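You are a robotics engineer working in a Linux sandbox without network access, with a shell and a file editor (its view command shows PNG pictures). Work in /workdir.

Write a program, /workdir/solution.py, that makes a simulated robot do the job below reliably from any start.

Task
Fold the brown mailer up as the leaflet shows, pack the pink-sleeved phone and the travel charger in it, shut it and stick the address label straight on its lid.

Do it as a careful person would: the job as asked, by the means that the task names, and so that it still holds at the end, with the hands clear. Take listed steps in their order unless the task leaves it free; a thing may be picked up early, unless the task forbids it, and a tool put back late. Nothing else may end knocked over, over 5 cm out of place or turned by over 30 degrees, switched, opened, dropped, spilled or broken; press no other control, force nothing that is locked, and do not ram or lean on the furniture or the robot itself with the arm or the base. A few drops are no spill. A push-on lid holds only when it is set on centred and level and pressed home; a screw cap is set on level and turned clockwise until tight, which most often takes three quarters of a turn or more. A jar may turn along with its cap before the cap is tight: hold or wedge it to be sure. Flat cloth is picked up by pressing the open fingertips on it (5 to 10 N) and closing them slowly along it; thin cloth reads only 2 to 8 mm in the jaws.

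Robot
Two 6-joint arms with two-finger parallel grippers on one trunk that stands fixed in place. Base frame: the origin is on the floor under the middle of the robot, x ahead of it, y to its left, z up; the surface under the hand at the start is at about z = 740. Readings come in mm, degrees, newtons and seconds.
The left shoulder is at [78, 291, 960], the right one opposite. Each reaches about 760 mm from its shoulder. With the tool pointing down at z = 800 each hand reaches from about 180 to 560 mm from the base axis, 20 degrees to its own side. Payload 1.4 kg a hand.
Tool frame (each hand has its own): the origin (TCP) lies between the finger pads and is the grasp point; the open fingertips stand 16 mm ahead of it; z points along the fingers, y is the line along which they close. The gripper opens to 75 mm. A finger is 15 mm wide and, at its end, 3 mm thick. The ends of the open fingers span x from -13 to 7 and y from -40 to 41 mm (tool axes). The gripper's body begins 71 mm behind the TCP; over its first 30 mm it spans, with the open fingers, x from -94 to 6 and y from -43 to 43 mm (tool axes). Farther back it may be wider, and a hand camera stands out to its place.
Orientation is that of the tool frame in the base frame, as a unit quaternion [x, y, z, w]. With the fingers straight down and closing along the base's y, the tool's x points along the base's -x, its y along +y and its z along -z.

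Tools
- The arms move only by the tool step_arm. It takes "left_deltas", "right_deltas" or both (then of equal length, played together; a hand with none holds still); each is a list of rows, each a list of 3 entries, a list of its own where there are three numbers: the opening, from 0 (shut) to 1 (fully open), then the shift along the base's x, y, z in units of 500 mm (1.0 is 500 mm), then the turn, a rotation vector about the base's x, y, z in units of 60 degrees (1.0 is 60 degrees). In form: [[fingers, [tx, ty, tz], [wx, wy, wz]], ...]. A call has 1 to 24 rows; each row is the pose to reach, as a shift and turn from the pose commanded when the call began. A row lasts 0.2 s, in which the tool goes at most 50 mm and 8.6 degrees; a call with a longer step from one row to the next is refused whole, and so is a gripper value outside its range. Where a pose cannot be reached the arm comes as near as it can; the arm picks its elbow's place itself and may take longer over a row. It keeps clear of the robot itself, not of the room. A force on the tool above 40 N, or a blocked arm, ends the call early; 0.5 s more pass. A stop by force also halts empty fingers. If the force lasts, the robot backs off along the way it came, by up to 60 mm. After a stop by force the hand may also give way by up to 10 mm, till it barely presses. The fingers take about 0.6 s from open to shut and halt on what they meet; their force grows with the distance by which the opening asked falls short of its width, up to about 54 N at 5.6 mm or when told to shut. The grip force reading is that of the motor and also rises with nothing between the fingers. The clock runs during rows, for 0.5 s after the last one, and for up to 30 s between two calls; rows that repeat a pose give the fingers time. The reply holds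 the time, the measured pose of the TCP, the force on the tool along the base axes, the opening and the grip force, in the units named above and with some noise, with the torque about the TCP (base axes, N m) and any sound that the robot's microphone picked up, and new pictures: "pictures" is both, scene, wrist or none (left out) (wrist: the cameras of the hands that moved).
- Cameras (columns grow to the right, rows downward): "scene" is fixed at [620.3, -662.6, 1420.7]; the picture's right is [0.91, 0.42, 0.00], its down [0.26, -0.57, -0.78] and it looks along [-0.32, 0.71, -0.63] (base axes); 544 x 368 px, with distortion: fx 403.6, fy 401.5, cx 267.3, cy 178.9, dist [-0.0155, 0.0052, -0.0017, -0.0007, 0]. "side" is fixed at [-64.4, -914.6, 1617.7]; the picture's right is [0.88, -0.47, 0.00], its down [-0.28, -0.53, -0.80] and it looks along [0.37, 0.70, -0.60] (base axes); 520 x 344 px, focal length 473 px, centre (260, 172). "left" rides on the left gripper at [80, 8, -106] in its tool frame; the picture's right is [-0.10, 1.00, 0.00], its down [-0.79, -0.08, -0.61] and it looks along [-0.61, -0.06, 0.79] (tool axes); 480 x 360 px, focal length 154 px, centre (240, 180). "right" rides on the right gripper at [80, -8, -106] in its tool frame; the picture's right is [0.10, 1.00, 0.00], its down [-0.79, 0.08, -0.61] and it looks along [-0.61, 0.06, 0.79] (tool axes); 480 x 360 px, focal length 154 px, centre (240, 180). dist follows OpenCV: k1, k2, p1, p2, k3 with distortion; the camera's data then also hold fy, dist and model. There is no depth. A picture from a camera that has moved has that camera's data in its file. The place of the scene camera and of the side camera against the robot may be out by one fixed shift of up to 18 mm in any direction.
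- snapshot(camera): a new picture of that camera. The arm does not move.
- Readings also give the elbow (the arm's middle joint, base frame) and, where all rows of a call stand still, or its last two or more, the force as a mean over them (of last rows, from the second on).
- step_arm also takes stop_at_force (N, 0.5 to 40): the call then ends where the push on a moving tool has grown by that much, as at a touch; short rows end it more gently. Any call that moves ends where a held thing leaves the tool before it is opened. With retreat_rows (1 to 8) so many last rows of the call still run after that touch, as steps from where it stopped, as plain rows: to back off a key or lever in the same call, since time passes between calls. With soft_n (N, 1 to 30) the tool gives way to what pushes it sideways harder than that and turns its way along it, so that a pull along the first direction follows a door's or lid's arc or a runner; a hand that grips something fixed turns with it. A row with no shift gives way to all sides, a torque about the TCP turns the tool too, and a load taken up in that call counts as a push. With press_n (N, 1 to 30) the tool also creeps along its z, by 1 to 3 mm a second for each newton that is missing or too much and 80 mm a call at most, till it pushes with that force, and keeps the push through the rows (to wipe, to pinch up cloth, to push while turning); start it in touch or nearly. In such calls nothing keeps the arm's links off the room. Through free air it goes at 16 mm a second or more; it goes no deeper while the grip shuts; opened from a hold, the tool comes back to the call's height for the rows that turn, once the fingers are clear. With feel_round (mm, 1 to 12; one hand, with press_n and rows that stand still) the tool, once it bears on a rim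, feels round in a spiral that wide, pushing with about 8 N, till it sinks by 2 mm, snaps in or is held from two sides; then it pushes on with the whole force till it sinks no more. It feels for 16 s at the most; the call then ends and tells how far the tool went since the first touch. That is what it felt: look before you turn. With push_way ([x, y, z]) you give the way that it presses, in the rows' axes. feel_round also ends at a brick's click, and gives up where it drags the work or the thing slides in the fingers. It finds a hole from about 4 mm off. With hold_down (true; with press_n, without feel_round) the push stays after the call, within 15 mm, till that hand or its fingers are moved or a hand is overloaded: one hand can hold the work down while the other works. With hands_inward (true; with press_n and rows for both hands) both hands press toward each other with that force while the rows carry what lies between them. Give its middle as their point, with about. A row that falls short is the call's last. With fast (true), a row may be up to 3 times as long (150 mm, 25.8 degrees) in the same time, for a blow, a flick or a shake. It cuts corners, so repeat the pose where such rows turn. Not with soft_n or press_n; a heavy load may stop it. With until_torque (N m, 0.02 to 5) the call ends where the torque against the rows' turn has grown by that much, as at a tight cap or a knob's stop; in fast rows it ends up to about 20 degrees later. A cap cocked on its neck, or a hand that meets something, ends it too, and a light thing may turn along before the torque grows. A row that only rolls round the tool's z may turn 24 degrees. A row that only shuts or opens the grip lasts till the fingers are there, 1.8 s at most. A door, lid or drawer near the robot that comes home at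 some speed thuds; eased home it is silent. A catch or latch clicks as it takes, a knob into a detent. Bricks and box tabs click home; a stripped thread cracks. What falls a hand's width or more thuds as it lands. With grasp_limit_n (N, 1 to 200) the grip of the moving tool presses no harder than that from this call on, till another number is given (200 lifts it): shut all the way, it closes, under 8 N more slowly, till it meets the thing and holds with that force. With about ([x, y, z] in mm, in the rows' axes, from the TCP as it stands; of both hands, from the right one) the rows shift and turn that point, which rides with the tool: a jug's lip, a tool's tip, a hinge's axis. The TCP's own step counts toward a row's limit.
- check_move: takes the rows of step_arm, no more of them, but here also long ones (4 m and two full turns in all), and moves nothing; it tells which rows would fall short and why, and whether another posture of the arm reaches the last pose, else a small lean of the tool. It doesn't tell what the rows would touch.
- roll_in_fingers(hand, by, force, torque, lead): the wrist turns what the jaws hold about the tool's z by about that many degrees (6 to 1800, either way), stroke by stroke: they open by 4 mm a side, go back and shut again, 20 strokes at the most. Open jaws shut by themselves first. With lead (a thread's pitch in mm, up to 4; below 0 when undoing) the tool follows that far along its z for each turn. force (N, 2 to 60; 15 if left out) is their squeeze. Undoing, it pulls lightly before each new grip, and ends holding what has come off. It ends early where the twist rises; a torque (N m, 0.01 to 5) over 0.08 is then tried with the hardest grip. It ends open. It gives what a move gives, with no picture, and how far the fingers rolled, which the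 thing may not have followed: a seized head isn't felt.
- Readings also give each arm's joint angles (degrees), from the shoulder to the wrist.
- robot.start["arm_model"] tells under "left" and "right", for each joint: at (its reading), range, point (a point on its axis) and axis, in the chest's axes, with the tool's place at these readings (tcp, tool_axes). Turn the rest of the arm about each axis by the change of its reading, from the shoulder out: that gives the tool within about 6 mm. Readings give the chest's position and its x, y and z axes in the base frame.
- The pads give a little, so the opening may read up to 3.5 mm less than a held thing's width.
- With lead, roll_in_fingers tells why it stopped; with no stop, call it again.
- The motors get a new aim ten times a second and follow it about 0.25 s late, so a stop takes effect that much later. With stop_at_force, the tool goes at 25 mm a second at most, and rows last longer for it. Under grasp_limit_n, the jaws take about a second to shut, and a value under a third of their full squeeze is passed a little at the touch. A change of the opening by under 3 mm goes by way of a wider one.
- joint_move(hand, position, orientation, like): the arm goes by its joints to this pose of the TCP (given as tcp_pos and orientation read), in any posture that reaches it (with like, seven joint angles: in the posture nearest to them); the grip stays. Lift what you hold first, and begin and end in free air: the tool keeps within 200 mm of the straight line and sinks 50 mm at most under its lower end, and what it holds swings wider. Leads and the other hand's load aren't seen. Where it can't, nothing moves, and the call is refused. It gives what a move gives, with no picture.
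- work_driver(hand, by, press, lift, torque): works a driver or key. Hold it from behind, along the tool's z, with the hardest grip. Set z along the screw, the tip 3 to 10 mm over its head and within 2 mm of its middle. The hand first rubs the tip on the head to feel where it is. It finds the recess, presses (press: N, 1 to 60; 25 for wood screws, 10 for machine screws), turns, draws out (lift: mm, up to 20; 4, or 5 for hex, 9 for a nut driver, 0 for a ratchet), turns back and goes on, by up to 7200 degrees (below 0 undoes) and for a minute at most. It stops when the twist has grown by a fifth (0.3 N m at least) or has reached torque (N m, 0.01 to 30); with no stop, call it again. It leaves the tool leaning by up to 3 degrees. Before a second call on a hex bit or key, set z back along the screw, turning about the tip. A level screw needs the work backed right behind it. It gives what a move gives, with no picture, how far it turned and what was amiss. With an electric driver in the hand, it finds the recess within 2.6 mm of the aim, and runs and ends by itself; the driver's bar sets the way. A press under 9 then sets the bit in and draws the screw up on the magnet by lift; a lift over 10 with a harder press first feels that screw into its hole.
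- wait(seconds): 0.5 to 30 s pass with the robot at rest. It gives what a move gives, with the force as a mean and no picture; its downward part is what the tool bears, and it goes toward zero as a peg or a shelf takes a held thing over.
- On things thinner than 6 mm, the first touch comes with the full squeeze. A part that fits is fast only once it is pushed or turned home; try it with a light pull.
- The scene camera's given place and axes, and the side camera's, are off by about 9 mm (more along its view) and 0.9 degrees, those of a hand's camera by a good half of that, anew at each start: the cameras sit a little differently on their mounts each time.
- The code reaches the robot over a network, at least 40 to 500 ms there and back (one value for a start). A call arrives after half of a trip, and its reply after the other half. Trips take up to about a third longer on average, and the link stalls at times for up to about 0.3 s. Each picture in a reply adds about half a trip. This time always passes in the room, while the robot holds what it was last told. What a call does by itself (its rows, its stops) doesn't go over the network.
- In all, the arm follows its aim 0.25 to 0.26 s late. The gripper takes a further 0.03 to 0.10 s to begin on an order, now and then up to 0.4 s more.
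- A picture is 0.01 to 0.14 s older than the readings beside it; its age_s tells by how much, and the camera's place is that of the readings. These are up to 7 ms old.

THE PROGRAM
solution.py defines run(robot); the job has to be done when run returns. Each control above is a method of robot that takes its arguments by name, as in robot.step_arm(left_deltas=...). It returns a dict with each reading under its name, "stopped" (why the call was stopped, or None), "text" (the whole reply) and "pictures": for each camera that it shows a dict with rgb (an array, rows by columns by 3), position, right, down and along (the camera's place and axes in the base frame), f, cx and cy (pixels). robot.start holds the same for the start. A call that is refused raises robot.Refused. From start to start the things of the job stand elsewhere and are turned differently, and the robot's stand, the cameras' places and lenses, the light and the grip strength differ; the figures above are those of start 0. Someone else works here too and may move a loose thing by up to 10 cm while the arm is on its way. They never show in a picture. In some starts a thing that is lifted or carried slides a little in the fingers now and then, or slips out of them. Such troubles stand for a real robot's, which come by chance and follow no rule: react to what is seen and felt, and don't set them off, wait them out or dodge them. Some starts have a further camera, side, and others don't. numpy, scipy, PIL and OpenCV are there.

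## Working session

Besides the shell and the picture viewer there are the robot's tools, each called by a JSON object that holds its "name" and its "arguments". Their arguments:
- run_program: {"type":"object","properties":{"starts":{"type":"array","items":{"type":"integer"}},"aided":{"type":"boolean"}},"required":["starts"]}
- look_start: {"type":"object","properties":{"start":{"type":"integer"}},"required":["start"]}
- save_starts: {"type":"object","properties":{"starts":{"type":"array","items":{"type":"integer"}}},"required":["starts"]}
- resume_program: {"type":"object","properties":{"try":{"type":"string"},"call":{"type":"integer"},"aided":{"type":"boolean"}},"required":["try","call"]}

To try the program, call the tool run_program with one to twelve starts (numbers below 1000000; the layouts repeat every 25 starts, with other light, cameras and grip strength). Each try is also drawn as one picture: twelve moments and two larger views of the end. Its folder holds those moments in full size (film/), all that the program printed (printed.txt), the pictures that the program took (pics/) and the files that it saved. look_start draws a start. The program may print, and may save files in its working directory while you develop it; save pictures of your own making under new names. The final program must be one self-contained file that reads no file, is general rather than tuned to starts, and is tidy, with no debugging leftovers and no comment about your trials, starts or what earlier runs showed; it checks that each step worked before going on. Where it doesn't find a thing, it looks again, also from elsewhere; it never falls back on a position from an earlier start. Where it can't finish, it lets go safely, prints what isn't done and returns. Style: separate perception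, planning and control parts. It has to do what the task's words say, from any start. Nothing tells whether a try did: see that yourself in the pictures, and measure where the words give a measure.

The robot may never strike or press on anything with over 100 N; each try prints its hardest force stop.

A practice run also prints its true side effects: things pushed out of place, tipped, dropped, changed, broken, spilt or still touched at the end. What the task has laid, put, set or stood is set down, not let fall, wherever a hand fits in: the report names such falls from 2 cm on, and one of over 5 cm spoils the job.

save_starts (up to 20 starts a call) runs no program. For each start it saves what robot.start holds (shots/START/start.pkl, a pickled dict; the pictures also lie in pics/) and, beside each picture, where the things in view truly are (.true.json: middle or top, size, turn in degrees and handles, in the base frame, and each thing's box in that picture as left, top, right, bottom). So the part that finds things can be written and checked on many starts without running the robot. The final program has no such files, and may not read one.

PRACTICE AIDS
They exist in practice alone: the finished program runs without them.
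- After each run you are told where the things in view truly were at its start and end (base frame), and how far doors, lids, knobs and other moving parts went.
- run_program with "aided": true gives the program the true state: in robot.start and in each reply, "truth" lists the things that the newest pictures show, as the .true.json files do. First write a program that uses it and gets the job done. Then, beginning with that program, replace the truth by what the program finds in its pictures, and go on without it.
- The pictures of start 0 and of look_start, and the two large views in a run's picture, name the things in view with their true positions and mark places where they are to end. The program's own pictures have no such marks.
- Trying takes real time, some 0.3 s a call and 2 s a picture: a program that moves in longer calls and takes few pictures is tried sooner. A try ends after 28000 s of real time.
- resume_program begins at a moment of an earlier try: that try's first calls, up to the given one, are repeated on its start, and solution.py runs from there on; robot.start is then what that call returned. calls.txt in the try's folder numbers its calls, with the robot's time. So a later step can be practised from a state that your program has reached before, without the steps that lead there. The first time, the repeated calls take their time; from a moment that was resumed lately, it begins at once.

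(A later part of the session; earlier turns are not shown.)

```bash
cd /workdir && cat src/30_arm.py src/40_plan.py src/45_route.py
```

```text
# ============================================================================ arm control

JOINTS = [0, 1, 3, 4, 5, 6]                                     # the third reading is a fixed joint
COMPLIANCE = np.array([0.72, 0.72, 0.72, 5.4, 5.4, 5.4])        # motor control, degrees per N m
FLEX = np.array([0.05, 0.05, 0.05, 0.75, 0.75, 0.75])           # beyond the motor, degrees per N m
SAG = np.array([0.0, 0.13, 0.05, 0.9, 0.85, 0.0])               # the same under the gripper's own weight
FRICTION = np.array([0.18, 0.45, 0.42, 0.28, 0.3, 0.3])         # degrees by which a joint trails
TIP = shift(4.5, 0, 17.5)                                       # between the fingertips, in the tool frame
OPEN = 75.0
FAST, BRISK, SLOW = 40.0, 15.0, 5.0                             # mm per row

Stop = namedtuple("Stop", "pose gap step push", defaults=(None, FAST, (0, 0, 0)))
Stop.__doc__ = "A fingertip pose to reach, the opening, the pace, and the force (N) to exert there."


class Trouble(Exception):
    """A step did not go as planned."""


def raised(stop, height):
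    return stop._replace(pose=shift(0, 0, height) @ stop.pose)


def backed(stop, distance):
    """The stop moved back along the fingers."""
    return stop._replace(pose=stop.pose @ shift(0, 0, -distance))


def blend(a, b, share):
    pose = turn(share * turn_of(b @ inv(a))) @ a
    pose[:3, 3] = a[:3, 3] + share * (b[:3, 3] - a[:3, 3])
    return pose


def difference(a, b):
    """Shift and turn that lead from pose b to pose a."""
    return np.concatenate([a[:3, 3] - b[:3, 3], turn_of(a @ inv(b))])


class Arm:
    """Kinematics of one arm, both as its motors read them and as calibrated."""

    SLACK = np.array([3.0] * 6 + [20, 20, 6, 0.4, 1.2, 1.5] + [5, 5, 6, 0.5, 0.4, 0.4])

    def __init__(self, hand, start):
        model = start["arm_model"][hand]
        chest = shift(*start["chest position"])
        chest[:3, :3] = Rotation.from_matrix(np.transpose(start["chest axes"])).as_matrix()
        self.hand = hand
        self.zero = np.array(model["at"])[JOINTS]
        self.limits = np.array(model["range"])[JOINTS].T
        self.points = apply(chest, np.array(model["point"])[JOINTS])
        self.axes = unit(np.array(model["axis"])[JOINTS]) @ chest[:3, :3].T
        self.tool = shift(*model["tcp"])
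        self.tool[:3, :3] = Rotation.from_matrix(np.transpose(model["tool_axes"])).as_matrix()
        self.tool = chest @ self.tool
        self.set_errors(np.zeros(18))

    def set_errors(self, errors):
        """Joint offsets, the error of the arm's foot and that of the camera's mount."""
        self.errors = errors
        self.foot = nudge(errors[6:12], self.points[0])
        self.mount = nudge(errors[12:], np.zeros(3))

    def chain(self, q):
        """Tool pose as read, with each joint's place and axis."""
        pose, points, axes = np.eye(4), np.empty((6, 3)), np.empty((6, 3))
        for k in range(6):
            points[k], axes[k] = pose[:3, :3] @ self.points[k] + pose[:3, 3], pose[:3, :3] @ self.axes[k]
            step = turn(self.axes[k] * (q[k] - self.zero[k]))
            step[:3, 3] = self.points[k] - step[:3, :3] @ self.points[k]
            pose = pose @ step
        return pose @ self.tool, points, axes

    def levers(self, q):
        """Joint torques (N m) per newton on the fingertip, one row for each joint."""
        pose, points, axes = self.chain(q)
        return np.cross(axes, (pose @ TIP)[:3, 3] - points) / 1000

    def tip(self, q, load=0.0):
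        """True fingertip pose at these motor angles, with `load` as outer torques on the joints."""
        pose, points, axes = self.chain(q)
        weight = np.cross(axes, apply(pose, (0, 0, -80)) - points)[:, 2] * -0.008
        return self.foot @ self.chain(q + self.errors[:6] + SAG * weight + FLEX * load)[0] @ TIP

    def camera(self, q, read, load=0.0):
        """True pose of the hand's camera, given its pose as read."""
        return self.tip(q, load) @ inv(self.chain(q)[0] @ TIP) @ read @ self.mount

    def solve(self, goal, q, forward=None):
        """Motor angles near q that give this fingertip pose, and how far they miss it."""
        forward = forward or self.tip
        for _ in range(25):
            miss = difference(goal, forward(q))
            if np.abs(miss).max() < 0.05:
                break
            pose, points, axes = self.chain(q)
            slope = np.vstack([np.radians(np.cross(axes, (pose @ TIP)[:3, 3] - points)).T, axes.T])
            change = np.linalg.solve(slope.T @ slope + 0.002 * np.eye(6), slope.T @ miss)
            q = np.clip(q + change * min(1, 30 / np.abs(change).max()), *self.limits)
        return q, np.abs(miss).max()

    def reach(self, goal, q):
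        """Like solve, but with the wrist free to turn the other way round."""
        seeds = [q] + [np.r_[q[:3], 30, 90, roll] for roll in (-90, 0, 90)]
        for seed in seeds:
            found, miss = self.solve(goal, seed)
            if miss < 1:
                break
        return found, miss

    def calibrate(self, sightings, fingertips):
        """Fit the errors to camera poses found in pictures and to the fingertips seen in them.

        A sighting is (motor angles, camera pose as read, view with the pose found, its covariance).
        """
        q, read, view, _ = sightings[0]
        nominal = inv(self.chain(q)[0]) @ read
        floor = np.diag([0.6 ** 2] * 3 + [0.2 ** 2] * 3)
        weights = [np.linalg.cholesky(np.linalg.inv(cover + floor)).T for *_, cover in sightings]

        def misses(errors):
            self.set_errors(errors)
            out = []
            for (q, read, view, _), weight in zip(sightings, weights):
                change = view.pose @ inv(self.camera(q, read))
                out.append(weight @ np.concatenate([apply(change, view.pivot) - view.pivot, turn_of(change)]))
            return np.array(out)

        def residuals(errors):
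            seen = misses(errors).ravel()
            tips = (view.project(SEEN_FINGERTIPS, nominal @ self.mount) - fingertips) / 0.5
            return np.concatenate([seen, tips.ravel(), errors / self.SLACK])

        errors = self.errors
        for loss in ("soft_l1", "cauchy"):
            errors = least_squares(residuals, errors, loss=loss, f_scale=2.0, x_scale=self.SLACK, ftol=1e-4).x
        return np.sqrt(np.mean(misses(errors) ** 2, axis=1))


class Hand:
    """What one arm was told and what it reads."""

    def __init__(self, name, start):
        self.name, self.arm = name, Arm(name, start)
        self.read(start)
        self.opening = self.gap
        self.forget_aim()

    def read(self, reply):
        pose = shift(*reply[f"{self.name}_tcp_pos"])
        pose[:3, :3] = Rotation.from_quat(reply[f"{self.name}_orientation"]).as_matrix()
        q = np.array(reply[f"{self.name}_joint angles"])[JOINTS]
        self.q = self.arm.solve(pose @ TIP, q, lambda a: self.arm.chain(a)[0] @ TIP)[0]
        self.gap = reply[f"{self.name}_finger_gap"]

    def forget_aim(self):
        """Take the motors' aim to be where they stand."""
        self.aim, self.plan, self.lead, self.trim = self.q.copy(), self.q.copy(), np.zeros(6), np.zeros(6)
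        self.goal, self.push = self.arm.tip(self.q), np.zeros(3)

    @property
    def load(self):
        """Outer torques on the joints."""
        return (self.q - self.aim + FRICTION * self.lead + self.trim) / COMPLIANCE

    @property
    def pose(self):
        return self.arm.tip(self.q, self.load)

    @property
    def place(self):
        return self.pose[:3, 3]

    @property
    def force(self):
        """Force that the fingertip exerts, from how far the joints trail their aim."""
        weight = COMPLIANCE / FRICTION
        return -np.linalg.lstsq(self.arm.levers(self.q) * weight[:, None], self.load * weight, rcond=None)[0]

    def rows(self, stops):
        """Aims and openings, row by row, that lead through these stops."""
        rows, goal, push, plan, lead, opening = [], self.goal, self.push, self.plan, self.lead, self.opening
        if any(stop.step >= FAST for stop in stops):
            self.trim = np.zeros(6)
        for stop in stops:
            way = difference(stop.pose, goal)
            travel = np.linalg.norm(way[:3]) + 4 * np.linalg.norm(stop.push - push)
            count = int(max(1, np.ceil(travel / stop.step), np.ceil(np.linalg.norm(way[3:]) / 7)))
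            for share in np.arange(1, count + 1) / count:
                force = push + share * (stop.push - push)
                torque = self.arm.levers(plan) @ force
                q, miss = self.arm.solve(blend(goal, stop.pose, share), plan, lambda a: self.arm.tip(a, -torque))
                if miss > 3:
                    raise Trouble(f"the {self.name} hand cannot reach {np.round(stop.pose[:3, 3])}")
                lead, plan = np.clip(lead + (q - plan) / 0.1, -1, 1), q
                aim = np.clip(q + FRICTION * lead + self.trim + COMPLIANCE * torque, *self.arm.limits)
                gap = opening if stop.gap is None else opening + share * (stop.gap - opening)
                last = rows[-1][0] if rows else self.aim
                leap = difference(self.arm.chain(aim)[0], self.arm.chain(last)[0])
                parts = int(max(np.linalg.norm(leap[:3]) / 48, np.linalg.norm(leap[3:]) / 8.3)) + 1
                rows += [(last + (aim - last) * (k + 1) / parts, gap) for k in range(parts)]
            goal, push, opening = stop.pose, np.array(stop.push, float), rows[-1][1]
        return rows, (goal, push, plan, lead)

    def deltas(self, rows):
        start = self.arm.chain(self.aim)[0]
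        ways = [difference(self.arm.chain(aim)[0], start) for aim, _ in rows]
        return [[float(np.clip(gap / OPEN, 0, 1)), (way[:3] / 500).tolist(), (way[3:] / 60).tolist()]
                for way, (_, gap) in zip(ways, rows)]


class Rig:
    """Both hands and the cameras."""

    def __init__(self, robot):
        self.robot = robot
        self.hands = {name: Hand(name, robot.start) for name in HANDS}
        self.heard = ""

    def __getitem__(self, name):
        return self.hands[name]

    def _take(self, reply):
        for hand in self.hands.values():
            hand.read(reply)
        self.heard += reply["text"]
        return reply

    def move(self, paths, carrying=False, **options):
        """Lead each hand named in `paths` through its stop or list of stops.

        The robot halts when something leaves the fingers. That is trouble only while carrying.
        """
        plans = {name: self[name].rows([s] if isinstance(s, Stop) else s) for name, s in paths.items()}
        count, first = max(len(rows) for rows, _ in plans.values()), 0
        while first < count:
            part = {name: (rows + rows[-1:] * count)[first:min(first + 24, count)] for name, (rows, _) in plans.items()}
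            deltas = {f"{name}_deltas": self[name].deltas(rows) for name, rows in part.items()}
            reply = self._take(self.robot.step_arm(**deltas, **options))
            for name, rows in part.items():
                self[name].aim, self[name].opening = rows[-1]
            lost = re.search(r"row (\d+).*held thing left", reply["text"])
            if lost and not carrying:
                for name in paths:
                    self[name].aim = self[name].q.copy()
                first = min(first + int(lost.group(1)), count - 1)
            elif reply["stopped"] or "short" in reply["text"] or "reach" in reply["text"]:
                for name in paths:
                    self[name].forget_aim()
                raise Trouble(reply["stopped"] or "a hand fell short of its goal")
            else:
                first += 24
        for name, (_, end) in plans.items():
            hand = self[name]
            hand.goal, hand.push, hand.plan, hand.lead = end

    def anchor(self, name):
        """In free air: give the motors an aim that is known exactly."""
        hand = self[name]
        pose = hand.arm.chain(hand.q)[0]
        hand.forget_aim()
        self._take(self.robot.joint_move(hand=name, position=pose[:3, 3].tolist(),
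                                         orientation=Rotation.from_matrix(pose[:3, :3]).as_quat().tolist()))

    def settle(self, *names, within=1.2):
        """In free air: make up for what the joints' friction left undone."""
        for _ in range(3):
            off = [self[name] for name in names if np.linalg.norm(self[name].place - self[name].goal[:3, 3]) > within]
            for hand in off:
                short = hand.plan - hand.q
                onward = (hand.aim - hand.q) * np.sign(short) > 0.6 * FRICTION
                needed = np.abs(short) > 0.06
                hand.trim = np.where(needed, np.where(onward, hand.trim + short, 0), hand.trim)
                hand.lead = np.where(needed & ~onward, np.sign(short), hand.lead)
            if off:
                self.move({hand.name: Stop(hand.goal, step=SLOW) for hand in off})

    def trace(self, name, stops, limit=12.0):
        """Follow the stops one call at a time, each time adding the force that the work resists with.

        A stop's own push is kept as it is; the felt force is added across it only.
        """
        hand = self[name]
        for stop in stops:
            way = unit(stop.push)
            force = hand.force - way * (way @ hand.force)
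            force *= min(1, limit / max(np.linalg.norm(force), 1e-6))
            self.move({name: stop._replace(push=force + stop.push)})

    def look(self, name):
        """A new picture of one camera, or None if the robot has no such camera."""
        try:
            picture = self.robot.snapshot(camera=name)["pictures"][name]
        except self.robot.Refused:
            return None
        view = View(name, picture)
        if name in HANDS:
            hand = self[name]
            view.read, view.q = view.pose, hand.q
            view.pose = hand.arm.camera(hand.q, view.read, hand.load)
            view.pivot, view.slack = hand.place, np.array([1.2] * 3 + [0.3] * 3)
        return view


# ============================================================================ planning

UPRIGHT = np.array([[0, -1, 0, 0], [-1, 0, 0, 0], [0, 0, -1, 0], [0, 0, 0, 1.0]])
FINGER = 4.0                # half the thickness of the shut fingertips
FACING_ROBOT = -90.0        # the mailer's yaw with its front wall toward the robot


def stance(side, u, v, z, heading=0.0, pitch=0.0, roll=0.0, finger=0.0):
    """Fingertip pose in the mailer's frame, given as for its right side and mirrored for the left.

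    Upright, the fingers point down and close along u, with the camera toward the front. Roll leans
    the hand outward, pitch leans it to the front, heading turns it so that it looks inward.
    The point given lies `finger` mm from the middle toward the outer finger.
    """
    return (shift(side * u, v, z) @ rz(side * heading) @ rx(pitch) @ ry(side * roll)
            @ shift(-side * finger, 0, 0) @ UPRIGHT)


def turns_of(pose):
    """Heading, pitch and roll (see stance) of a hand turned this way from upright."""
    return Rotation.from_matrix(pose[:3, :3]).as_euler("ZXY", degrees=True)


LOOKOUTS = [(340, 210, 14), (420, 320, 14), (300, 340, 0), (470, 170, 20)]      # x, distance to the side, pitch
CALIBRATION_STANCES = [        # u, v, z, heading, pitch, roll
    (170, 20, 90, 10, -5, 45), (90, 70, 60, -10, -10, 40), (30, -10, 80, 0, 20, 5), (70, -60, 60, 55, 15, 10),
    (120, -20, 70, 85, -15, -10), (100, -90, 70, 35, 20, 35), (130, -40, 120, -15, 10, 0),
]


def work_line(feeder):
    """The y at which the mailer is folded: in the middle, but with room for a hand between it and the feeder."""
    return max(-10.0, apply(feeder, rectangle(*FEEDER_SIZE[:2]))[:, 1].max() + 300)


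class Swing:
    """A spot on a panel's outer face (right side of the mailer) as one crease is folded."""

    def __init__(self, panel, x, y, crease, folds=None):
        self.panel, self.spot, self.crease, self.folds = panel, shift(x, y, -CARD / 2), crease, folds or {}

    def frame(self, angle):
        """The spot's frame: y points away from the panel's crease, z the way that it folds."""
        return Mailer((0, 0, 0), {**self.folds, self.crease: angle}).frames(np.eye(4))[self.panel] @ self.spot

    def point(self, angle, out=0.0, behind=0.0):
        return apply(self.frame(angle), (0, out, -behind))

    def behind(self, angle, turns, depth, clear=0.0):
        """Where the shut fingertips are when they reach `depth` past this spot of an edge and bear on the panel."""
        frame, axis = self.frame(angle), -stance(1, 0, 0, 0, *turns)[:3, 2]
        normal = frame[:3, 2]
        axis = unit(axis - min(0, axis @ normal) * normal)
        return frame[:3, 3] - depth * axis - (FINGER + clear) * unit(normal - (normal @ axis) * axis)

    def force(self, angle, inward, onward):
        return self.frame(angle)[:3, :3] @ (0, -inward, onward)


def rest_angle(fold):
    """Where a crease springs back to after it was folded this far."""
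    return max(0.0, 0.56 * (fold - 8))


def sweep(start, end, step=10.0):
    return np.linspace(start, end, int(np.ceil(abs(end - start) / step)) + 1)


def side_folds(total):
    """The three creases of the right side wall once its inner panel has turned by `total` in all."""
    return {(name, 1): float(np.clip(total - 90 * k, 0, 90)) for k, name in enumerate(("outer", "top", "inner"))}


TUCK_SPOT = 36.0            # how far from its crease the fingertip bears on the tuck flap
LID_MOMENT, TUCK_MOMENT = 200.0, 185.0      # N mm at which these creases give way


def tuck_force(lid, tuck, lid_share, tuck_share):
    """Force along and onto the tuck flap that bends the lid's crease and its own by these shares of their strength."""
    onto = tuck_share * TUCK_MOMENT / TUCK_SPOT
    along = (lid_share * LID_MOMENT - onto * (TUCK_SPOT + LID * cosd(tuck))) / (LID * sind(tuck))
    return np.array([0, np.clip(along, -0.6 * onto, 0.6 * onto), onto])


FINGER_BALLS = np.array([(-2, 5, 5), (-8, 20, 10), (-10, 40, 13), (-32, 43, 13),       # x, height above the tip, radius
                         (-8, 66, 16), (-34, 66, 16), (-60, 66, 16), (-86, 68, 16)], float)
WRIST_BALLS = np.array([(x, y, -102, 25) for x in (-80, -48, -16) for y in (-22, 22)]
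                       + [(-48.5, 0, -140, 34), (-48.5, 0, -184, 34), (40, 0, -135, 12), (83, 0, -135, 18)])
MARGIN = 18.0


def balls(arm, q, gap):
    """Centres and radii of balls that cover the gripper, its camera, the wrist and the forearm."""
    read, joints, _ = arm.chain(q)
    tip = arm.tip(q)
    joints = apply(tip @ inv(read @ TIP), joints)
    x, height, radius = FINGER_BALLS.T
    local = np.vstack([np.c_[x, s * (gap / 2 + 0.6 * radius), -height, radius] for s in (-1, 1)] + [WRIST_BALLS])
    hub = apply(tip, (-48.5, 0, -184))
    links = [hub + d * unit(joints[4] - hub) for d in (45, 72)] + list(np.linspace(joints[3], joints[2], 6)[:4])
    return np.vstack([apply(tip, local[:, :3]), links]), np.r_[local[:, 3], [34] * len(links)]


class Slab:
    """An obstacle: a convex outline in the x-y plane of a frame, with a thickness."""

    def __init__(self, frame, outline, thickness):
        self.into, self.half = inv(frame), thickness / 2
        self.corners = cv2.convexHull(np.array(outline, np.float32)[:, :2].copy())[:, 0].astype(float)
        self.edges = np.roll(self.corners, -1, axis=0) - self.corners

    def distance(self, points):
        local = apply(self.into, points)
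        rays = local[:, None, :2] - self.corners
        share = np.clip(np.sum(rays * self.edges, -1) / np.sum(self.edges ** 2, -1), 0, 1)
        across = np.linalg.norm(rays - share[..., None] * self.edges, axis=-1).min(1)
        inside = (self.edges[:, 0] * rays[..., 1] >= self.edges[:, 1] * rays[..., 0]).all(1)
        above = np.abs(local[:, 2]) - self.half
        return np.where(inside, np.maximum(above, -across), np.hypot(across, np.maximum(above, 0)))


def block(pose, length, width, height):
    """A box that stands on the plane of this pose."""
    return Slab(pose @ shift(0, 0, height / 2), rectangle(length, width), height)


ROBOT_STAND = block(shift(0, 0, 0), 2 * STAND_FRONT, 1000, 850)


class Router:
    """Finds one hand a way through free air, as straight pieces in the space of its joints."""

    DETOURS = [(0, 0, 0), (0, 0, 45), (0, -45, 20), (60, 0, 20), (50, -60, 40), (0, -100, 40), (110, -70, 30), (60, -140, 50)]

    def __init__(self, hand, other, slabs, gap, axes):
        self.offsets = np.array(self.DETOURS) @ axes.T
        self.hand, self.arm, self.slabs, self.gap = hand, hand.arm, slabs + [ROBOT_STAND], gap
        self.other = balls(other.arm, other.q, other.gap)

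    def clearance(self, q):
        centres, radii = balls(self.arm, q, self.gap)
        gaps = [slab.distance(centres) for slab in self.slabs] + [centres[:, 2] - TABLE_Z - 20]
        gaps.append((np.linalg.norm(centres[:, None] - self.other[0], axis=-1) - self.other[1]).min(1) - 10)
        return float(np.min(np.array(gaps) - radii))

    def samples(self, a, b):
        way = difference(self.arm.tip(b), self.arm.tip(a))
        return np.linspace(a, b, int(max(np.linalg.norm(way[:3]) / 18, np.abs(b - a).max() / 5)) + 2)

    def detours(self, q):
        """Joint angles that put the hand a little above, before or beside where it is at q."""
        found = [self.arm.solve(shift(*offset) @ self.arm.tip(q), q) for offset in self.offsets]
        return [q for q, miss in found if miss < 15]

    def route(self, goal):
        """Poses that lead to the goal, keeping MARGIN clear or no less than at either end."""
        start = self.hand.plan
        end, miss = self.arm.reach(goal, start)
        if miss > 3:
            raise Trouble(f"the {self.hand.name} hand cannot reach {np.round(goal[:3, 3])}")
        ends = [(q, self.clearance(q)) for q in (start, end)]
        known = {}

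        def lack(a, b):
            key = (a.tobytes(), b.tobytes())
            if key not in known:
                known[key] = max(min([MARGIN] + [room - 2 + 0.8 * np.abs(q - at).max() for at, room in ends])
                                 - self.clearance(q) for q in self.samples(a, b))
            return known[key]

        ways = [(start, a, b, end) for a in self.detours(start) for b in self.detours(end)]
        ways.sort(key=lambda way: np.linalg.norm(np.diff(way, axis=0)[:, :5], axis=1).sum())
        best, least = ways[0], np.inf
        for way in ways:
            worst = max(lack(*way[:2]), lack(*way[2:]))
            worst = max(worst, lack(*way[1:3])) if worst < least else worst
            if worst < least:
                best, least = way, worst
            if least <= 0:
                break
        self.lack = least
        poses = []
        for a, b in zip(best, best[1:]):
            if np.abs(b - a).max() > 0.5:
                poses += [self.arm.tip(q) for q in self.samples(a, b)[::-2][::-1] if np.abs(q - a).max() > 0.1]
        return poses[:-1] + [goal]
```

```bash
cd /workdir && cat src/50_bench.py src/55_moves.py src/60_job.py
```

```text
# ============================================================================ the bench

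class Bench:
    """What is known about the things, how to find them, and how to get a hand about among them."""

    def __init__(self, robot):
        self.rig = Rig(robot)
        self.mailer, self.table = None, None
        self.things = {}
        self.feeder = None

    def at(self, side, *where, gap=None, step=FAST, push=(0, 0, 0), **turns):
        """A stop for the hand on this side, given in the mailer's frame (see stance)."""
        pose = self.mailer.pose
        force = pose[:3, :3] @ (side * push[0], push[1], push[2])
        return Stop(pose @ stance(side, *where, **turns), gap, step, force)

    def router(self, side, gap=None):
        hand, other = self.rig[SIDE_HAND[side]], self.rig[SIDE_HAND[-side]]
        slabs = [Slab(frame, PANELS[name].outline, CARD) for name, frame in self.mailer.frames().items()] if self.mailer else []
        if self.feeder is not None:
            slabs.append(block(self.feeder @ shift(0, -12, 0), FEEDER_SIZE[0], FEEDER_SIZE[1] + 24, FEEDER_SIZE[2]))
        return Router(hand, other, slabs, max(hand.gap, gap or 0), rz(FACING_ROBOT)[:3, :3] * (side, 1, 1))

    def travel(self, side, stop, *then, **options):
        """Bring a hand to a stop through free air, round whatever is in the way, and on through further stops."""
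        router = self.router(side, stop.gap)
        way = [stop._replace(pose=pose) for pose in router.route(stop.pose)]
        if router.lack > 3: print('   tight route', side, round(router.lack)) #dev
        self.rig.move({SIDE_HAND[side]: way + list(then)}, **options)

    def park(self, *sides):
        for side in sides:
            self.travel(side, self.at(side, 210, -40, 150, 10, 5, 10))

    def lookouts(self, side):
        """Views of one hand's half of the table from one place after another."""
        for x, out, pitch in LOOKOUTS:
            self.travel(side, Stop(on_table(x, 0, FACING_ROBOT) @ stance(side, out, 0, 240, 0, pitch), OPEN))
            yield self.rig.look(SIDE_HAND[side])

    def search(self, kind, views=()):
        """Find the phone, the charger or the label in these views, or else from the lookouts."""
        side = 1 if kind is LABEL else -1
        for view in chain(views, self.lookouts(side), self.lookouts(-side)):
            fit = find_thing(view, kind)
            if fit:
                self.things[kind] = fit.model
                print('   found', kind.name, fit.model.place, fit.inliers, round(fit.score, 2)) #dev
                return fit.model
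        raise Trouble(f"the {kind.name} is nowhere to be seen")

    def note_feeder(self, label):
        self.feeder = on_table(*label.place) @ shift(0, FEEDER_BEHIND, 0)

    def survey(self):
        """Find the things, learn each arm's errors from its views of the flat blank, and map the table."""
        x, out, pitch = LOOKOUTS[0]
        self.rig.move({name: Stop(on_table(x, 0, FACING_ROBOT) @ stance(side, out, 0, 240, 0, pitch), OPEN)
                       for side, name in SIDE_HAND.items()})
        for _ in range(3):
            scene = self.rig.look("scene")
            self.mailer = self.search_blank([scene])
            views = self.calibrate(1) + self.calibrate(-1)
            high = [next(self.lookouts(side)) for side in SIDE_HAND]
            fits = [Fit([view], self.mailer, (10, 10, 3)) for view in high]
            print('   check', [(f.model.place - self.mailer.place, f.inliers) for f in fits]) #dev
            if all(fit.inliers > 80 and np.abs(fit.model.place - self.mailer.place).max() < 5 for fit in fits):
                break
        else:
            raise Trouble("the arms' views of the blank do not agree")
        self.note_feeder(self.search(LABEL, high[1:]))
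        goods = [self.search(kind, high[:1]) for kind in (PHONE, CHARGER)]
        self.table = Table(views + high + [scene] * (align(scene, self.mailer) is not None), self.mailer, goods)

    def search_blank(self, views=()):
        for view in chain(views, self.lookouts(-1), self.lookouts(1)):
            fit = find_blank(view)
            if fit:
                return fit.model
        raise Trouble("the flat mailer is nowhere to be seen")

    def calibrate(self, side):
        """Learn one arm's errors from its views of the flat blank; returns those views."""
        hand, sightings = self.rig[SIDE_HAND[side]], []

        def sight(view):
            covariance = align(view, self.mailer)
            if covariance is not None:
                sightings.append((view.q, view.read, view, covariance))
            return view

        overview = sight(next(self.lookouts(side)))
        if self.feeder is None:
            self.note_feeder(self.search(LABEL, [overview]))
        middle = on_table(400, np.clip(work_line(self.feeder), -40, 50), FACING_ROBOT)
        for where in CALIBRATION_STANCES:
            self.travel(side, Stop(middle @ stance(side, *where), OPEN))
            sight(self.rig.look(hand.name))
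        views = [view for _, _, view, _ in sightings]
        if len(views) >= 5:
            misses = hand.arm.calibrate(sightings, find_fingertips(views))
            hand.goal = hand.arm.tip(hand.plan)
            print('   misses', misses, hand.arm.errors) #dev
        next(self.lookouts(side))
        return views


# ============================================================================ the moves

class Moves(Bench):
    """The single moves by which the hands work on the things."""

    def hold(self, side, u, v, force=15.0, turns=(0, 10, 25), gap=0):
        """Press the blank down with the shut fingers."""
        self.rig.move({SIDE_HAND[side]: [self.at(side, u, v, 90, *turns, gap=gap),
                                         self.at(side, u, v, 10, *turns, step=BRISK),
                                         self.at(side, u, v, CARD, *turns, step=SLOW, push=(0, 0, -force))]})

    def lift_off(self, side, height=90.0):
        hand = self.rig[SIDE_HAND[side]]
        here = hand.pose
        self.rig.move({hand.name: [Stop(here, None, BRISK), Stop(shift(0, 0, height) @ here, None, BRISK)]})

    def scoop(self, side, edge, angle, push, lift, turns, finger):
        """Lift a flat flap by pressing a finger's pad against its edge; it stays part of the way up."""
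        hand = self.rig[SIDE_HAND[side]]

        def stop(fold, out, rise=0.0, **more):
            return self.at(side, *edge.point(fold, out, -rise), *turns(fold), gap=2 * abs(finger), finger=finger, **more)

        def bearing(fold, share, step):
            return stop(fold, -0.5, -0.5, step=step, push=edge.force(fold, push, lift * share))

        self.rig.move({hand.name: [stop(0, 7, 50), stop(0, 7, 6, step=BRISK)]})
        self.rig.settle(hand.name)
        self.rig.move({hand.name: stop(0, 7, -0.5, step=3, push=(0, 0, -3))})
        self.rig.move({hand.name: [stop(0, -0.5, -0.5, step=2.5, push=edge.force(0, 3, -2.5)),
                                   stop(0, -0.5, -0.5, step=4, push=edge.force(0, push, -2.5))]})
        tell(self, 'edge', hand.name)
        self.rig.move({hand.name: [bearing(a, min(1, a / 8), 4) for a in np.linspace(1, angle, 24)]})
        tell(self, 'lifted', hand.name)
        if np.linalg.norm(hand.place - hand.goal[:3, 3]) > 14:
            self.lift_off(side, 30)
            return False
        rest = rest_angle(angle)
        self.rig.move({hand.name: [bearing(a, (a - rest) / (angle - rest), BRISK) for a in sweep(angle, rest)]
                       + [stop(rest, 0, step=BRISK), stop(rest, 15, step=BRISK)]})
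        return True

    def crank(self, side, wall, angle):
        """Take a raised ear between the fingers and turn its wall up by it."""
        name, sense = SIDE_HAND[side], 1 if wall == "back" else -1
        ear, lean = (wall + "_ear", 1), 40
        x, first = (-20, -14) if wall == "back" else (30, 14)
        rim, grip = Swing(ear, x, 52, ear), Swing(ear, x, 38, wall, {ear: 90 - lean})
        axis, v = np.array([sind(lean), 0, cosd(lean)]), grip.point(0)[1]

        def stop(point, gap, fold=0, step=SLOW, push=(0, 0, 0)):
            turns = turns_of(rx(sense * fold) @ ry(lean) @ rx(first))
            return self.at(side, *point, *turns, gap=gap, finger=max(gap, CARD) / 2, step=step, push=push)

        self.rig.move({name: [stop((158, v, 30), 24, step=FAST), stop((155, v, 6), 24, step=BRISK), stop((139, v, 6), 24)]
                       + [stop(rim.point(a) - depth * axis, 24, push=rim.force(a, 0.5, lift))
                          for a, depth, lift in ((22, 11, 0.5), (35, 12, 1.2), (48, 14, 1.2))]})
        tell(self, 'in', name)
        self.rig.move({name: [stop(grip.point(0), 0)] * 2})
        tell(self, 'pinch', name)
        self.rig.move({name: [stop(grip.point(a), 0, a, 8) for a in sweep(0, angle, 6)]})
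        tell(self, 'crank', name)
        rest = rest_angle(angle)
        self.rig.move({name: [stop(grip.point(a), 0, a, BRISK) for a in sweep(angle, rest)]
                       + [stop(grip.point(rest), 24, rest, 3), stop(grip.point(rest, 25, 12), 24, rest, 10)]})

    def flatten(self, side, wall, fold):
        """Press back down the ear by which a wall was raised."""
        ear, sense = (wall + "_ear", 1), 1 if wall == "back" else -1
        spot = Swing(ear, -sense * 14, 42, ear, {wall: fold})

        def stop(fold, above, push=0.0, step=BRISK):
            return self.at(side, *spot.point(fold, 0, -CARD - above), 0, 10, 15, gap=0, step=step, push=(0, 0, -push))

        self.rig.move({SIDE_HAND[side]: [stop(30, 25, step=FAST), stop(26, 0), stop(12, 0, 1.5, SLOW), stop(-3, 0, 3, SLOW),
                                         stop(-3, 0, 3), stop(10, 10), stop(10, 50, step=FAST)]})

    def push_round(self, side, contact, start, end, force, limit, inward=0.0):
        """Push a raised flap on round its crease with the shut fingers, then let it spring back.

        contact(angle) gives the edge that the fingers reach past, by how much, and the hand's turns.
        The force follows what the flap needs, up to the limit. Returns the angle reached.
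        """
        hand = self.rig[SIDE_HAND[side]]

        def stop(fold, push=0.0, step=10):
            edge, depth, turns = contact(fold)
            frame, point = edge.frame(fold), edge.behind(fold, turns, depth)
            way, axis = frame[:3, 2], -stance(1, 0, 0, 0, *turns)[:3, 2]
            grip = -inward * max(0, way @ axis) * unit(axis - way * (way @ axis))
            return self.at(side, *point, *turns, gap=0, step=step, push=push * (way + grip))

        grid = np.arange(start - 10, 186.0)
        track = np.array([stop(a).pose[:3, 3] for a in grid])
        aim = reached = start
        for _ in range(20):
            last, aim = aim, min(end, max(aim, reached + (18 if reached < 100 else 12)))
            self.rig.move({hand.name: [stop(a, force * min(1, (a - start) / (8 + 0.8 * start)))
                                       for a in sweep(last, aim, 7)[1 if aim > last else 0:]]})
            gaps = np.linalg.norm(track - hand.place, axis=1)
            reached = grid[gaps.argmin()]
            lag = (hand.goal[:3, 3] - hand.place) @ unit(stop(aim, 1).push)
            tell(self, 'round %.0f/%.0f ff %.1f lag %.0f' % (reached, aim, force, lag), hand.name)
            if gaps.min() > 22 or lag < -22:
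                raise Trouble("the finger left its way round the crease")
            if reached >= end - 3 or (force >= limit and aim - reached > 6):
                break
            force = min(limit, force * (1 + np.clip((aim - reached) / 40, -0.2, 0.4 if reached > 130 else 0.2)))
        rest = rest_angle(reached)
        self.rig.move({hand.name: [stop(a, force * max(0, (a - rest) / (reached - rest)) ** 2, BRISK)
                                   for a in sweep(reached, rest - 8)]})
        return reached

    def carry(self, side, place):
        """Take the raised front wall between the fingers and slide the mailer to a new place."""
        name, grip = SIDE_HAND[side], Swing("front", -45, WALL - 12, "front")
        fold = self.mailer.folds["front"]
        u, v, z = grip.point(fold, 0, -CARD / 2)

        def stop(rise, gap, step):
            return self.at(side, u, v, z + rise, 90, 15, 0, gap=gap, step=step)

        self.travel(side, stop(45, 30, FAST), stop(0, 30, BRISK))
        self.rig.move({name: [stop(0, 0, SLOW)] * 2})
        tell(self, 'pinch', name)
        start, stops = self.mailer.place.copy(), []
        for share in np.linspace(0, 1, 6)[1:]:
            self.mailer.place[:] = start + share * (np.array(place) - start)
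            stops.append(stop(0, 0, 10))
        self.rig.move({name: stops})
        self.rig.move({name: [stop(0, 30, SLOW)] * 3 + [stop(50, 30, BRISK)]})

    def fold_ear(self, side, wall, angle=165):
        """Push an ear round with the shut fingers, so far that it springs back to a right angle."""
        ear, folds = (wall + "_ear", 1), {wall: 89}
        start = self.mailer.folds[ear[0], side]
        edge, depth = (Swing(ear, 46, 39, ear, folds), 20) if wall == "front" else (Swing(ear, -42, 42, ear, folds), 18)

        def stop(fold, push=0.0, step=10, depth=depth, clear=0.0):
            turns = (90, np.interp(fold, (60, 120), (25, 33)), 0) if wall == "front" else (-30, 45, np.interp(fold, (60, 120), (48, 25)))
            return self.at(side, *edge.behind(fold, turns, depth, clear), *turns, gap=0, step=step,
                           push=edge.force(fold, 0, push))

        name = SIDE_HAND[side]
        self.rig.move({name: [stop(start - 10, 0, FAST, -50, 3), stop(start - 10, 0, BRISK, clear=3)]})
        tell(self, 'behind', name)
        for lo, hi in ((start, 45), (45, 110), (110, angle)):
            self.rig.move({name: [stop(a, 1.4) for a in sweep(lo, hi)]})
            tell(self, 'ear%d' % hi, name)
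        rest = rest_angle(angle)
        self.rig.move({name: [stop(a, 0, BRISK) for a in sweep(angle, rest - 10, 15)] + [raised(stop(rest - 10, 0, FAST), 45)]})

    def clamp(self, side, wall, force=8.0):
        """Hold the front wall, or the back wall with the lid above it, upright and press the mailer down."""
        name = SIDE_HAND[side]
        grip, lean, gap = ((Swing("front", -72, WALL - 11, wall), 38, 34) if wall == "front"
                           else (Swing("tuck", 68, TUCK - 14, wall), 52, OPEN))

        def stop(fold, rise, gap, step, push=0.0):
            return raised(self.at(side, *grip.point(fold, 0, -CARD / 2), 90, lean, 0, gap=gap, step=step,
                                  push=(0, 0, -push)), rise)

        fold = self.mailer.folds[wall]
        self.travel(side, backed(stop(fold, 10, gap, FAST), 40), stop(fold, 0, gap, BRISK))
        self.rig.move({name: [stop(89, 0, 12, SLOW)] + [stop(89, 0, 0, SLOW)] * 2})
        self.rig.move({name: stop(89, 0, 0, SLOW, force)})
        tell(self, 'clamped', name)

    def let_go(self, side, gap=50, rise=0.0):
        hand = self.rig[SIDE_HAND[side]]
        here = Stop(hand.pose, None, BRISK)
        self.rig.move({hand.name: [here] + [here._replace(gap=gap)] * 3 + [raised(here, rise) if rise else backed(here, 40)]})

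    def roll_side(self, side):
        """Raise a side flap, roll its inner panel over the ears and squeeze till its tabs are in the slots."""
        name, pitch, roll, x = SIDE_HAND[side], 28, 30, 25
        edge = Swing(("inner", 1), 3, INNER, ("outer", 1))
        any(self.scoop(side, edge, 46, 4, 1.3, lambda a: (0, 12 + a / 4, 8), 22) for _ in range(3))
        edge = Swing(("inner", 1), x, INNER + 2.5, ("outer", 1))
        turns = (0, pitch, roll)

        def under(fold, push=0.0, step=10, depth=None, clear=0.0):
            gap, depth = np.interp(fold, (25, 80), (0, OPEN)), depth or np.interp(fold, (20, 80), (20, 24))
            return self.at(side, *edge.behind(fold, turns, depth, clear), *turns, gap=gap, finger=-gap / 2, step=step,
                           push=edge.force(fold, push * np.interp(fold, (20, 70), (0.8, 0)), push))

        def over(total, push, inward=0.0):
            spot = Swing(("inner", 1), x, np.interp(total, (90, 120), (38, 45)), ("outer", 1), side_folds(total))
            return self.at(side, *spot.point(90, 0, 1), 0, np.interp(total, (90, 185), (pitch, 24)), roll, gap=OPEN, finger=-OPEN / 2 - 1.5, step=8,
                           push=spot.force(90, 0, push) - (inward, 0, 0))

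        def astride(total, rise=0.0, squeeze=0.0, push=(0, 0, 0), step=6):
            u, v, z = Swing(("inner", 1), x, 45, ("outer", 1), side_folds(total)).point(90)
            roll = np.interp(total, (185, 225, 255), (30, 0, -3))
            gap = (HALF_U + 2 - u) / cosd(roll) + max(0, -sind(roll)) * (WALL - z) + np.interp(total, (185, 225), (8, 0))
            gap = min(gap, OPEN)
            return self.at(side, u, v, z + rise, 0, np.interp(total, (185, 215), (24, 18)), roll, gap=gap - squeeze, finger=-gap / 2, step=step, push=push)

        rest = rest_angle(40)
        self.rig.move({name: [raised(under(rest - 3, 0, FAST, -5, 12), 5), under(rest - 3, 0, BRISK, clear=8), under(rest - 3)]})
        self.rig.move({name: [under(a, 1.3 * min(1, (a - rest) / 12)) for a in sweep(rest, 84, 8)]})
        tell(self, 'up', name)
        self.rig.move({name: [over(t, 1.5, 0.2) for t in (95, 110, 125)]})
        tell(self, 'over', name)
        self.rig.move({name: [over(t, 1.6, 0.4) for t in (140, 155, 170, 185)]})
        tell(self, 'level', name)
        self.rig.move({name: [astride(t, push=(-0.5, 0, -f)) for t, f in ((195, 1.8), (205, 1.6), (215, 1.4), (225, 1.2))]})
        tell(self, 'astride', name)
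        self.rig.move({name: [astride(t, push=(-0.5, 0, -f)) for t, f in ((235, 0.8), (245, 0.3), (252, 0))]})
        tell(self, 'near', name)

        def pinch(gap, force, step=SLOW):
            return self.at(side, EAR_U, -23, 23, 0, 19, -1, gap=gap, step=step, push=(0, 0, -force))

        self.rig.move({name: [pinch(14, -1, 8)] + [pinch(4, -1)] * 2})
        self.rig.move({name: [pinch(7, 16, BRISK)] + [pinch(gap, 16) for gap in np.linspace(7, 11, 18)]})
        tell(self, 'eased', name)
        self.let_go(side, 26, 70)

    def press_home(self, side):
        """Press on the top of a side wall, so that its tabs go all the way into their slots."""
        hand = self.rig[SIDE_HAND[side]]

        def stop(above, force=0.0, step=SLOW):
            return self.at(side, HALF_U - 2, -8, WALL + CARD + above, 90, 5, -5, gap=0, step=step, push=(0, 0, -force))

        self.travel(side, stop(35, 0, FAST), stop(9, 0, BRISK))
        self.rig.settle(hand.name)
        self.rig.move({hand.name: stop(0, 5, 4)})
        tell(self, 'p5', hand.name)
        if hand.place[2] > hand.goal[2, 3] - 4:
            self.rig.move({hand.name: [stop(0, 18, 10)] * 2})
            tell(self, 'p18', hand.name)
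        self.rig.move({hand.name: [stop(0, 0, BRISK), stop(45, 0, BRISK)]})

    def fold_wing(self, side, angle=168):
        """Push a wing round with the shut fingers, so far that it springs back to a right angle."""
        name, wing = SIDE_HAND[side], ("wing", 1)
        spot = Swing(wing, -66, 38, wing, {"back": 89})

        def stop(fold, push=0.0, step=10, out=0.0, clear=0.0):
            heading = np.interp(fold, (0, 50, 165), (92, 88, 20))
            flank = FINGER * abs(cosd(fold + heading - 90))
            return self.at(side, *spot.point(fold, out, flank + clear), heading, 60, 0, gap=0, step=step,
                           push=spot.force(fold, 0, push))

        self.travel(side, stop(0, 0, FAST, 40, 12), stop(0, 0, BRISK, 0, 12), stop(0, 0, BRISK))
        tell(self, 'behind', name)
        for lo, hi in ((0, 40), (40, 90), (90, 140), (140, angle)):
            self.rig.move({name: [stop(a, 2.8 * min(1, a / 10)) for a in sweep(lo, hi)]})
            tell(self, 'wing%d' % hi, name)
        rest = rest_angle(angle)
        self.rig.move({name: [stop(a, 2.8 * max(0, (a - rest) / (angle - rest)), BRISK) for a in sweep(angle, rest - 10, 15)]
                       + [stop(rest - 10, 0, FAST, 0, 35)]})
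        self.mailer.folds["wing", side] = rest

    def crank_tuck(self, side, angle=78):
        """Turn the clamped tuck flap forward."""
        name = SIDE_HAND[side]

        def stop(fold):
            grip = Swing("tuck", 68, TUCK - 14, "tuck", {"back": np.interp(fold, (0, 20), (89, 86))})
            turns = turns_of(rx(fold - np.interp(fold, (0, 20), (0, 3))) @ rz(90) @ rx(52))
            return self.at(side, *grip.point(fold, 0, -CARD / 2), *turns, gap=0, step=10, push=(0, 0, -1))

        self.rig.move({name: [stop(a) for a in sweep(0, angle)]})
        tell(self, 'tuck', name)
        self.mailer.folds.update(back=86, lid=0, tuck=angle)

    def shut_lid(self, side):
        """Take the tuck flap over from the other hand, lead it inside the front wall and press the lid shut.

        This side's fingertip bears on the flap; the other hand joins in on the lid.
        """
        name, other = SIDE_HAND[side], SIDE_HAND[-side]
        first = self.mailer.folds["tuck"]

        def back(lid):
            return np.interp(lid, (0, 16), (86, 90))

        def on_tuck(lid, tuck, share, lid_share=None, clear=0.0, step=8):
            spot = Swing("tuck", 18, TUCK_SPOT, "tuck", {"back": back(lid), "lid": lid})
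            slope = back(lid) + lid + tuck - 180
            lean = np.interp(slope, (-14, 75), (5, 55))
            turns = turns_of(rx(lean) @ rz(90) @ rx(np.interp(lean, (0, 55), (20, 10))))
            force = tuck_force(lid, tuck, lid_share or 0, share) * (0, lid_share is not None, 1)
            return self.at(side, *spot.point(tuck, 0, clear + 1), *turns, gap=0, step=step, push=spot.frame(tuck)[:3, :3] @ force)

        def on_lid(lid, push, clear=0.0, step=8):
            spot = Swing("lid", 4, 38, "lid", {"back": back(lid)})
            return self.at(-side, *spot.point(lid, 0, 2.5 + clear), 90, 22, 0, gap=0, step=step, push=spot.force(lid, 0, push))

        self.travel(side, on_tuck(0, first, 0, clear=28, step=FAST), on_tuck(0, first, 0, clear=5, step=BRISK))
        self.rig.settle(name)
        self.rig.move({name: on_tuck(0, first, 0.65, 0.35, step=SLOW)})
        tell(self, 'on', name)
        self.let_go(-side, 28)
        self.rig.move({name: [on_tuck(lid, tuck, 1, 1) for lid, tuck in ((3, 84), (7, 90), (16, 96), (26, 98), (36, 99), (44, 100))]})
        tell(self, 'half', name)
        self.mailer.folds.update(back=90, lid=44, tuck=100)
        self.travel(-side, on_lid(44, 0, 35, FAST), on_lid(44, 0, 5, BRISK), on_lid(44, 2.5, 0, SLOW))
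        tell(self, 'both', name, other)
        self.rig.move({name: [on_tuck(46, 108, 1), on_tuck(48, 115, 1)], other: [on_lid(46, 4.5), on_lid(48, 6)]})
        tell(self, 'bent', name, other)
        for lids in ((52, 56), (60, 63), (66, 68)):
            self.rig.move({name: [on_tuck(lid, 113, 0.8) for lid in lids], other: [on_lid(lid, 5.5) for lid in lids]})
            tell(self, 'in%d' % lids[1], name, other)
        self.rig.move({name: [on_tuck(68, 100, 0), backed(on_tuck(68, 100, 0, step=BRISK), 35)]})
        tell(self, 'off', name, other, pic=name)
        self.rig.move({other: [on_lid(lid, 8) for lid in sweep(68, 88)]})
        tell(self, 'down', other)
        self.rig.move({other: [on_lid(92, 14)] * 2})
        tell(self, 'home', other)
        self.rig.move({other: [on_lid(90, 0, 0, BRISK), on_lid(90, 0, 40, BRISK)]})
        self.mailer.folds.update(lid=90, tuck=90)


# ============================================================================ the job

class Job(Moves):
    pass
```

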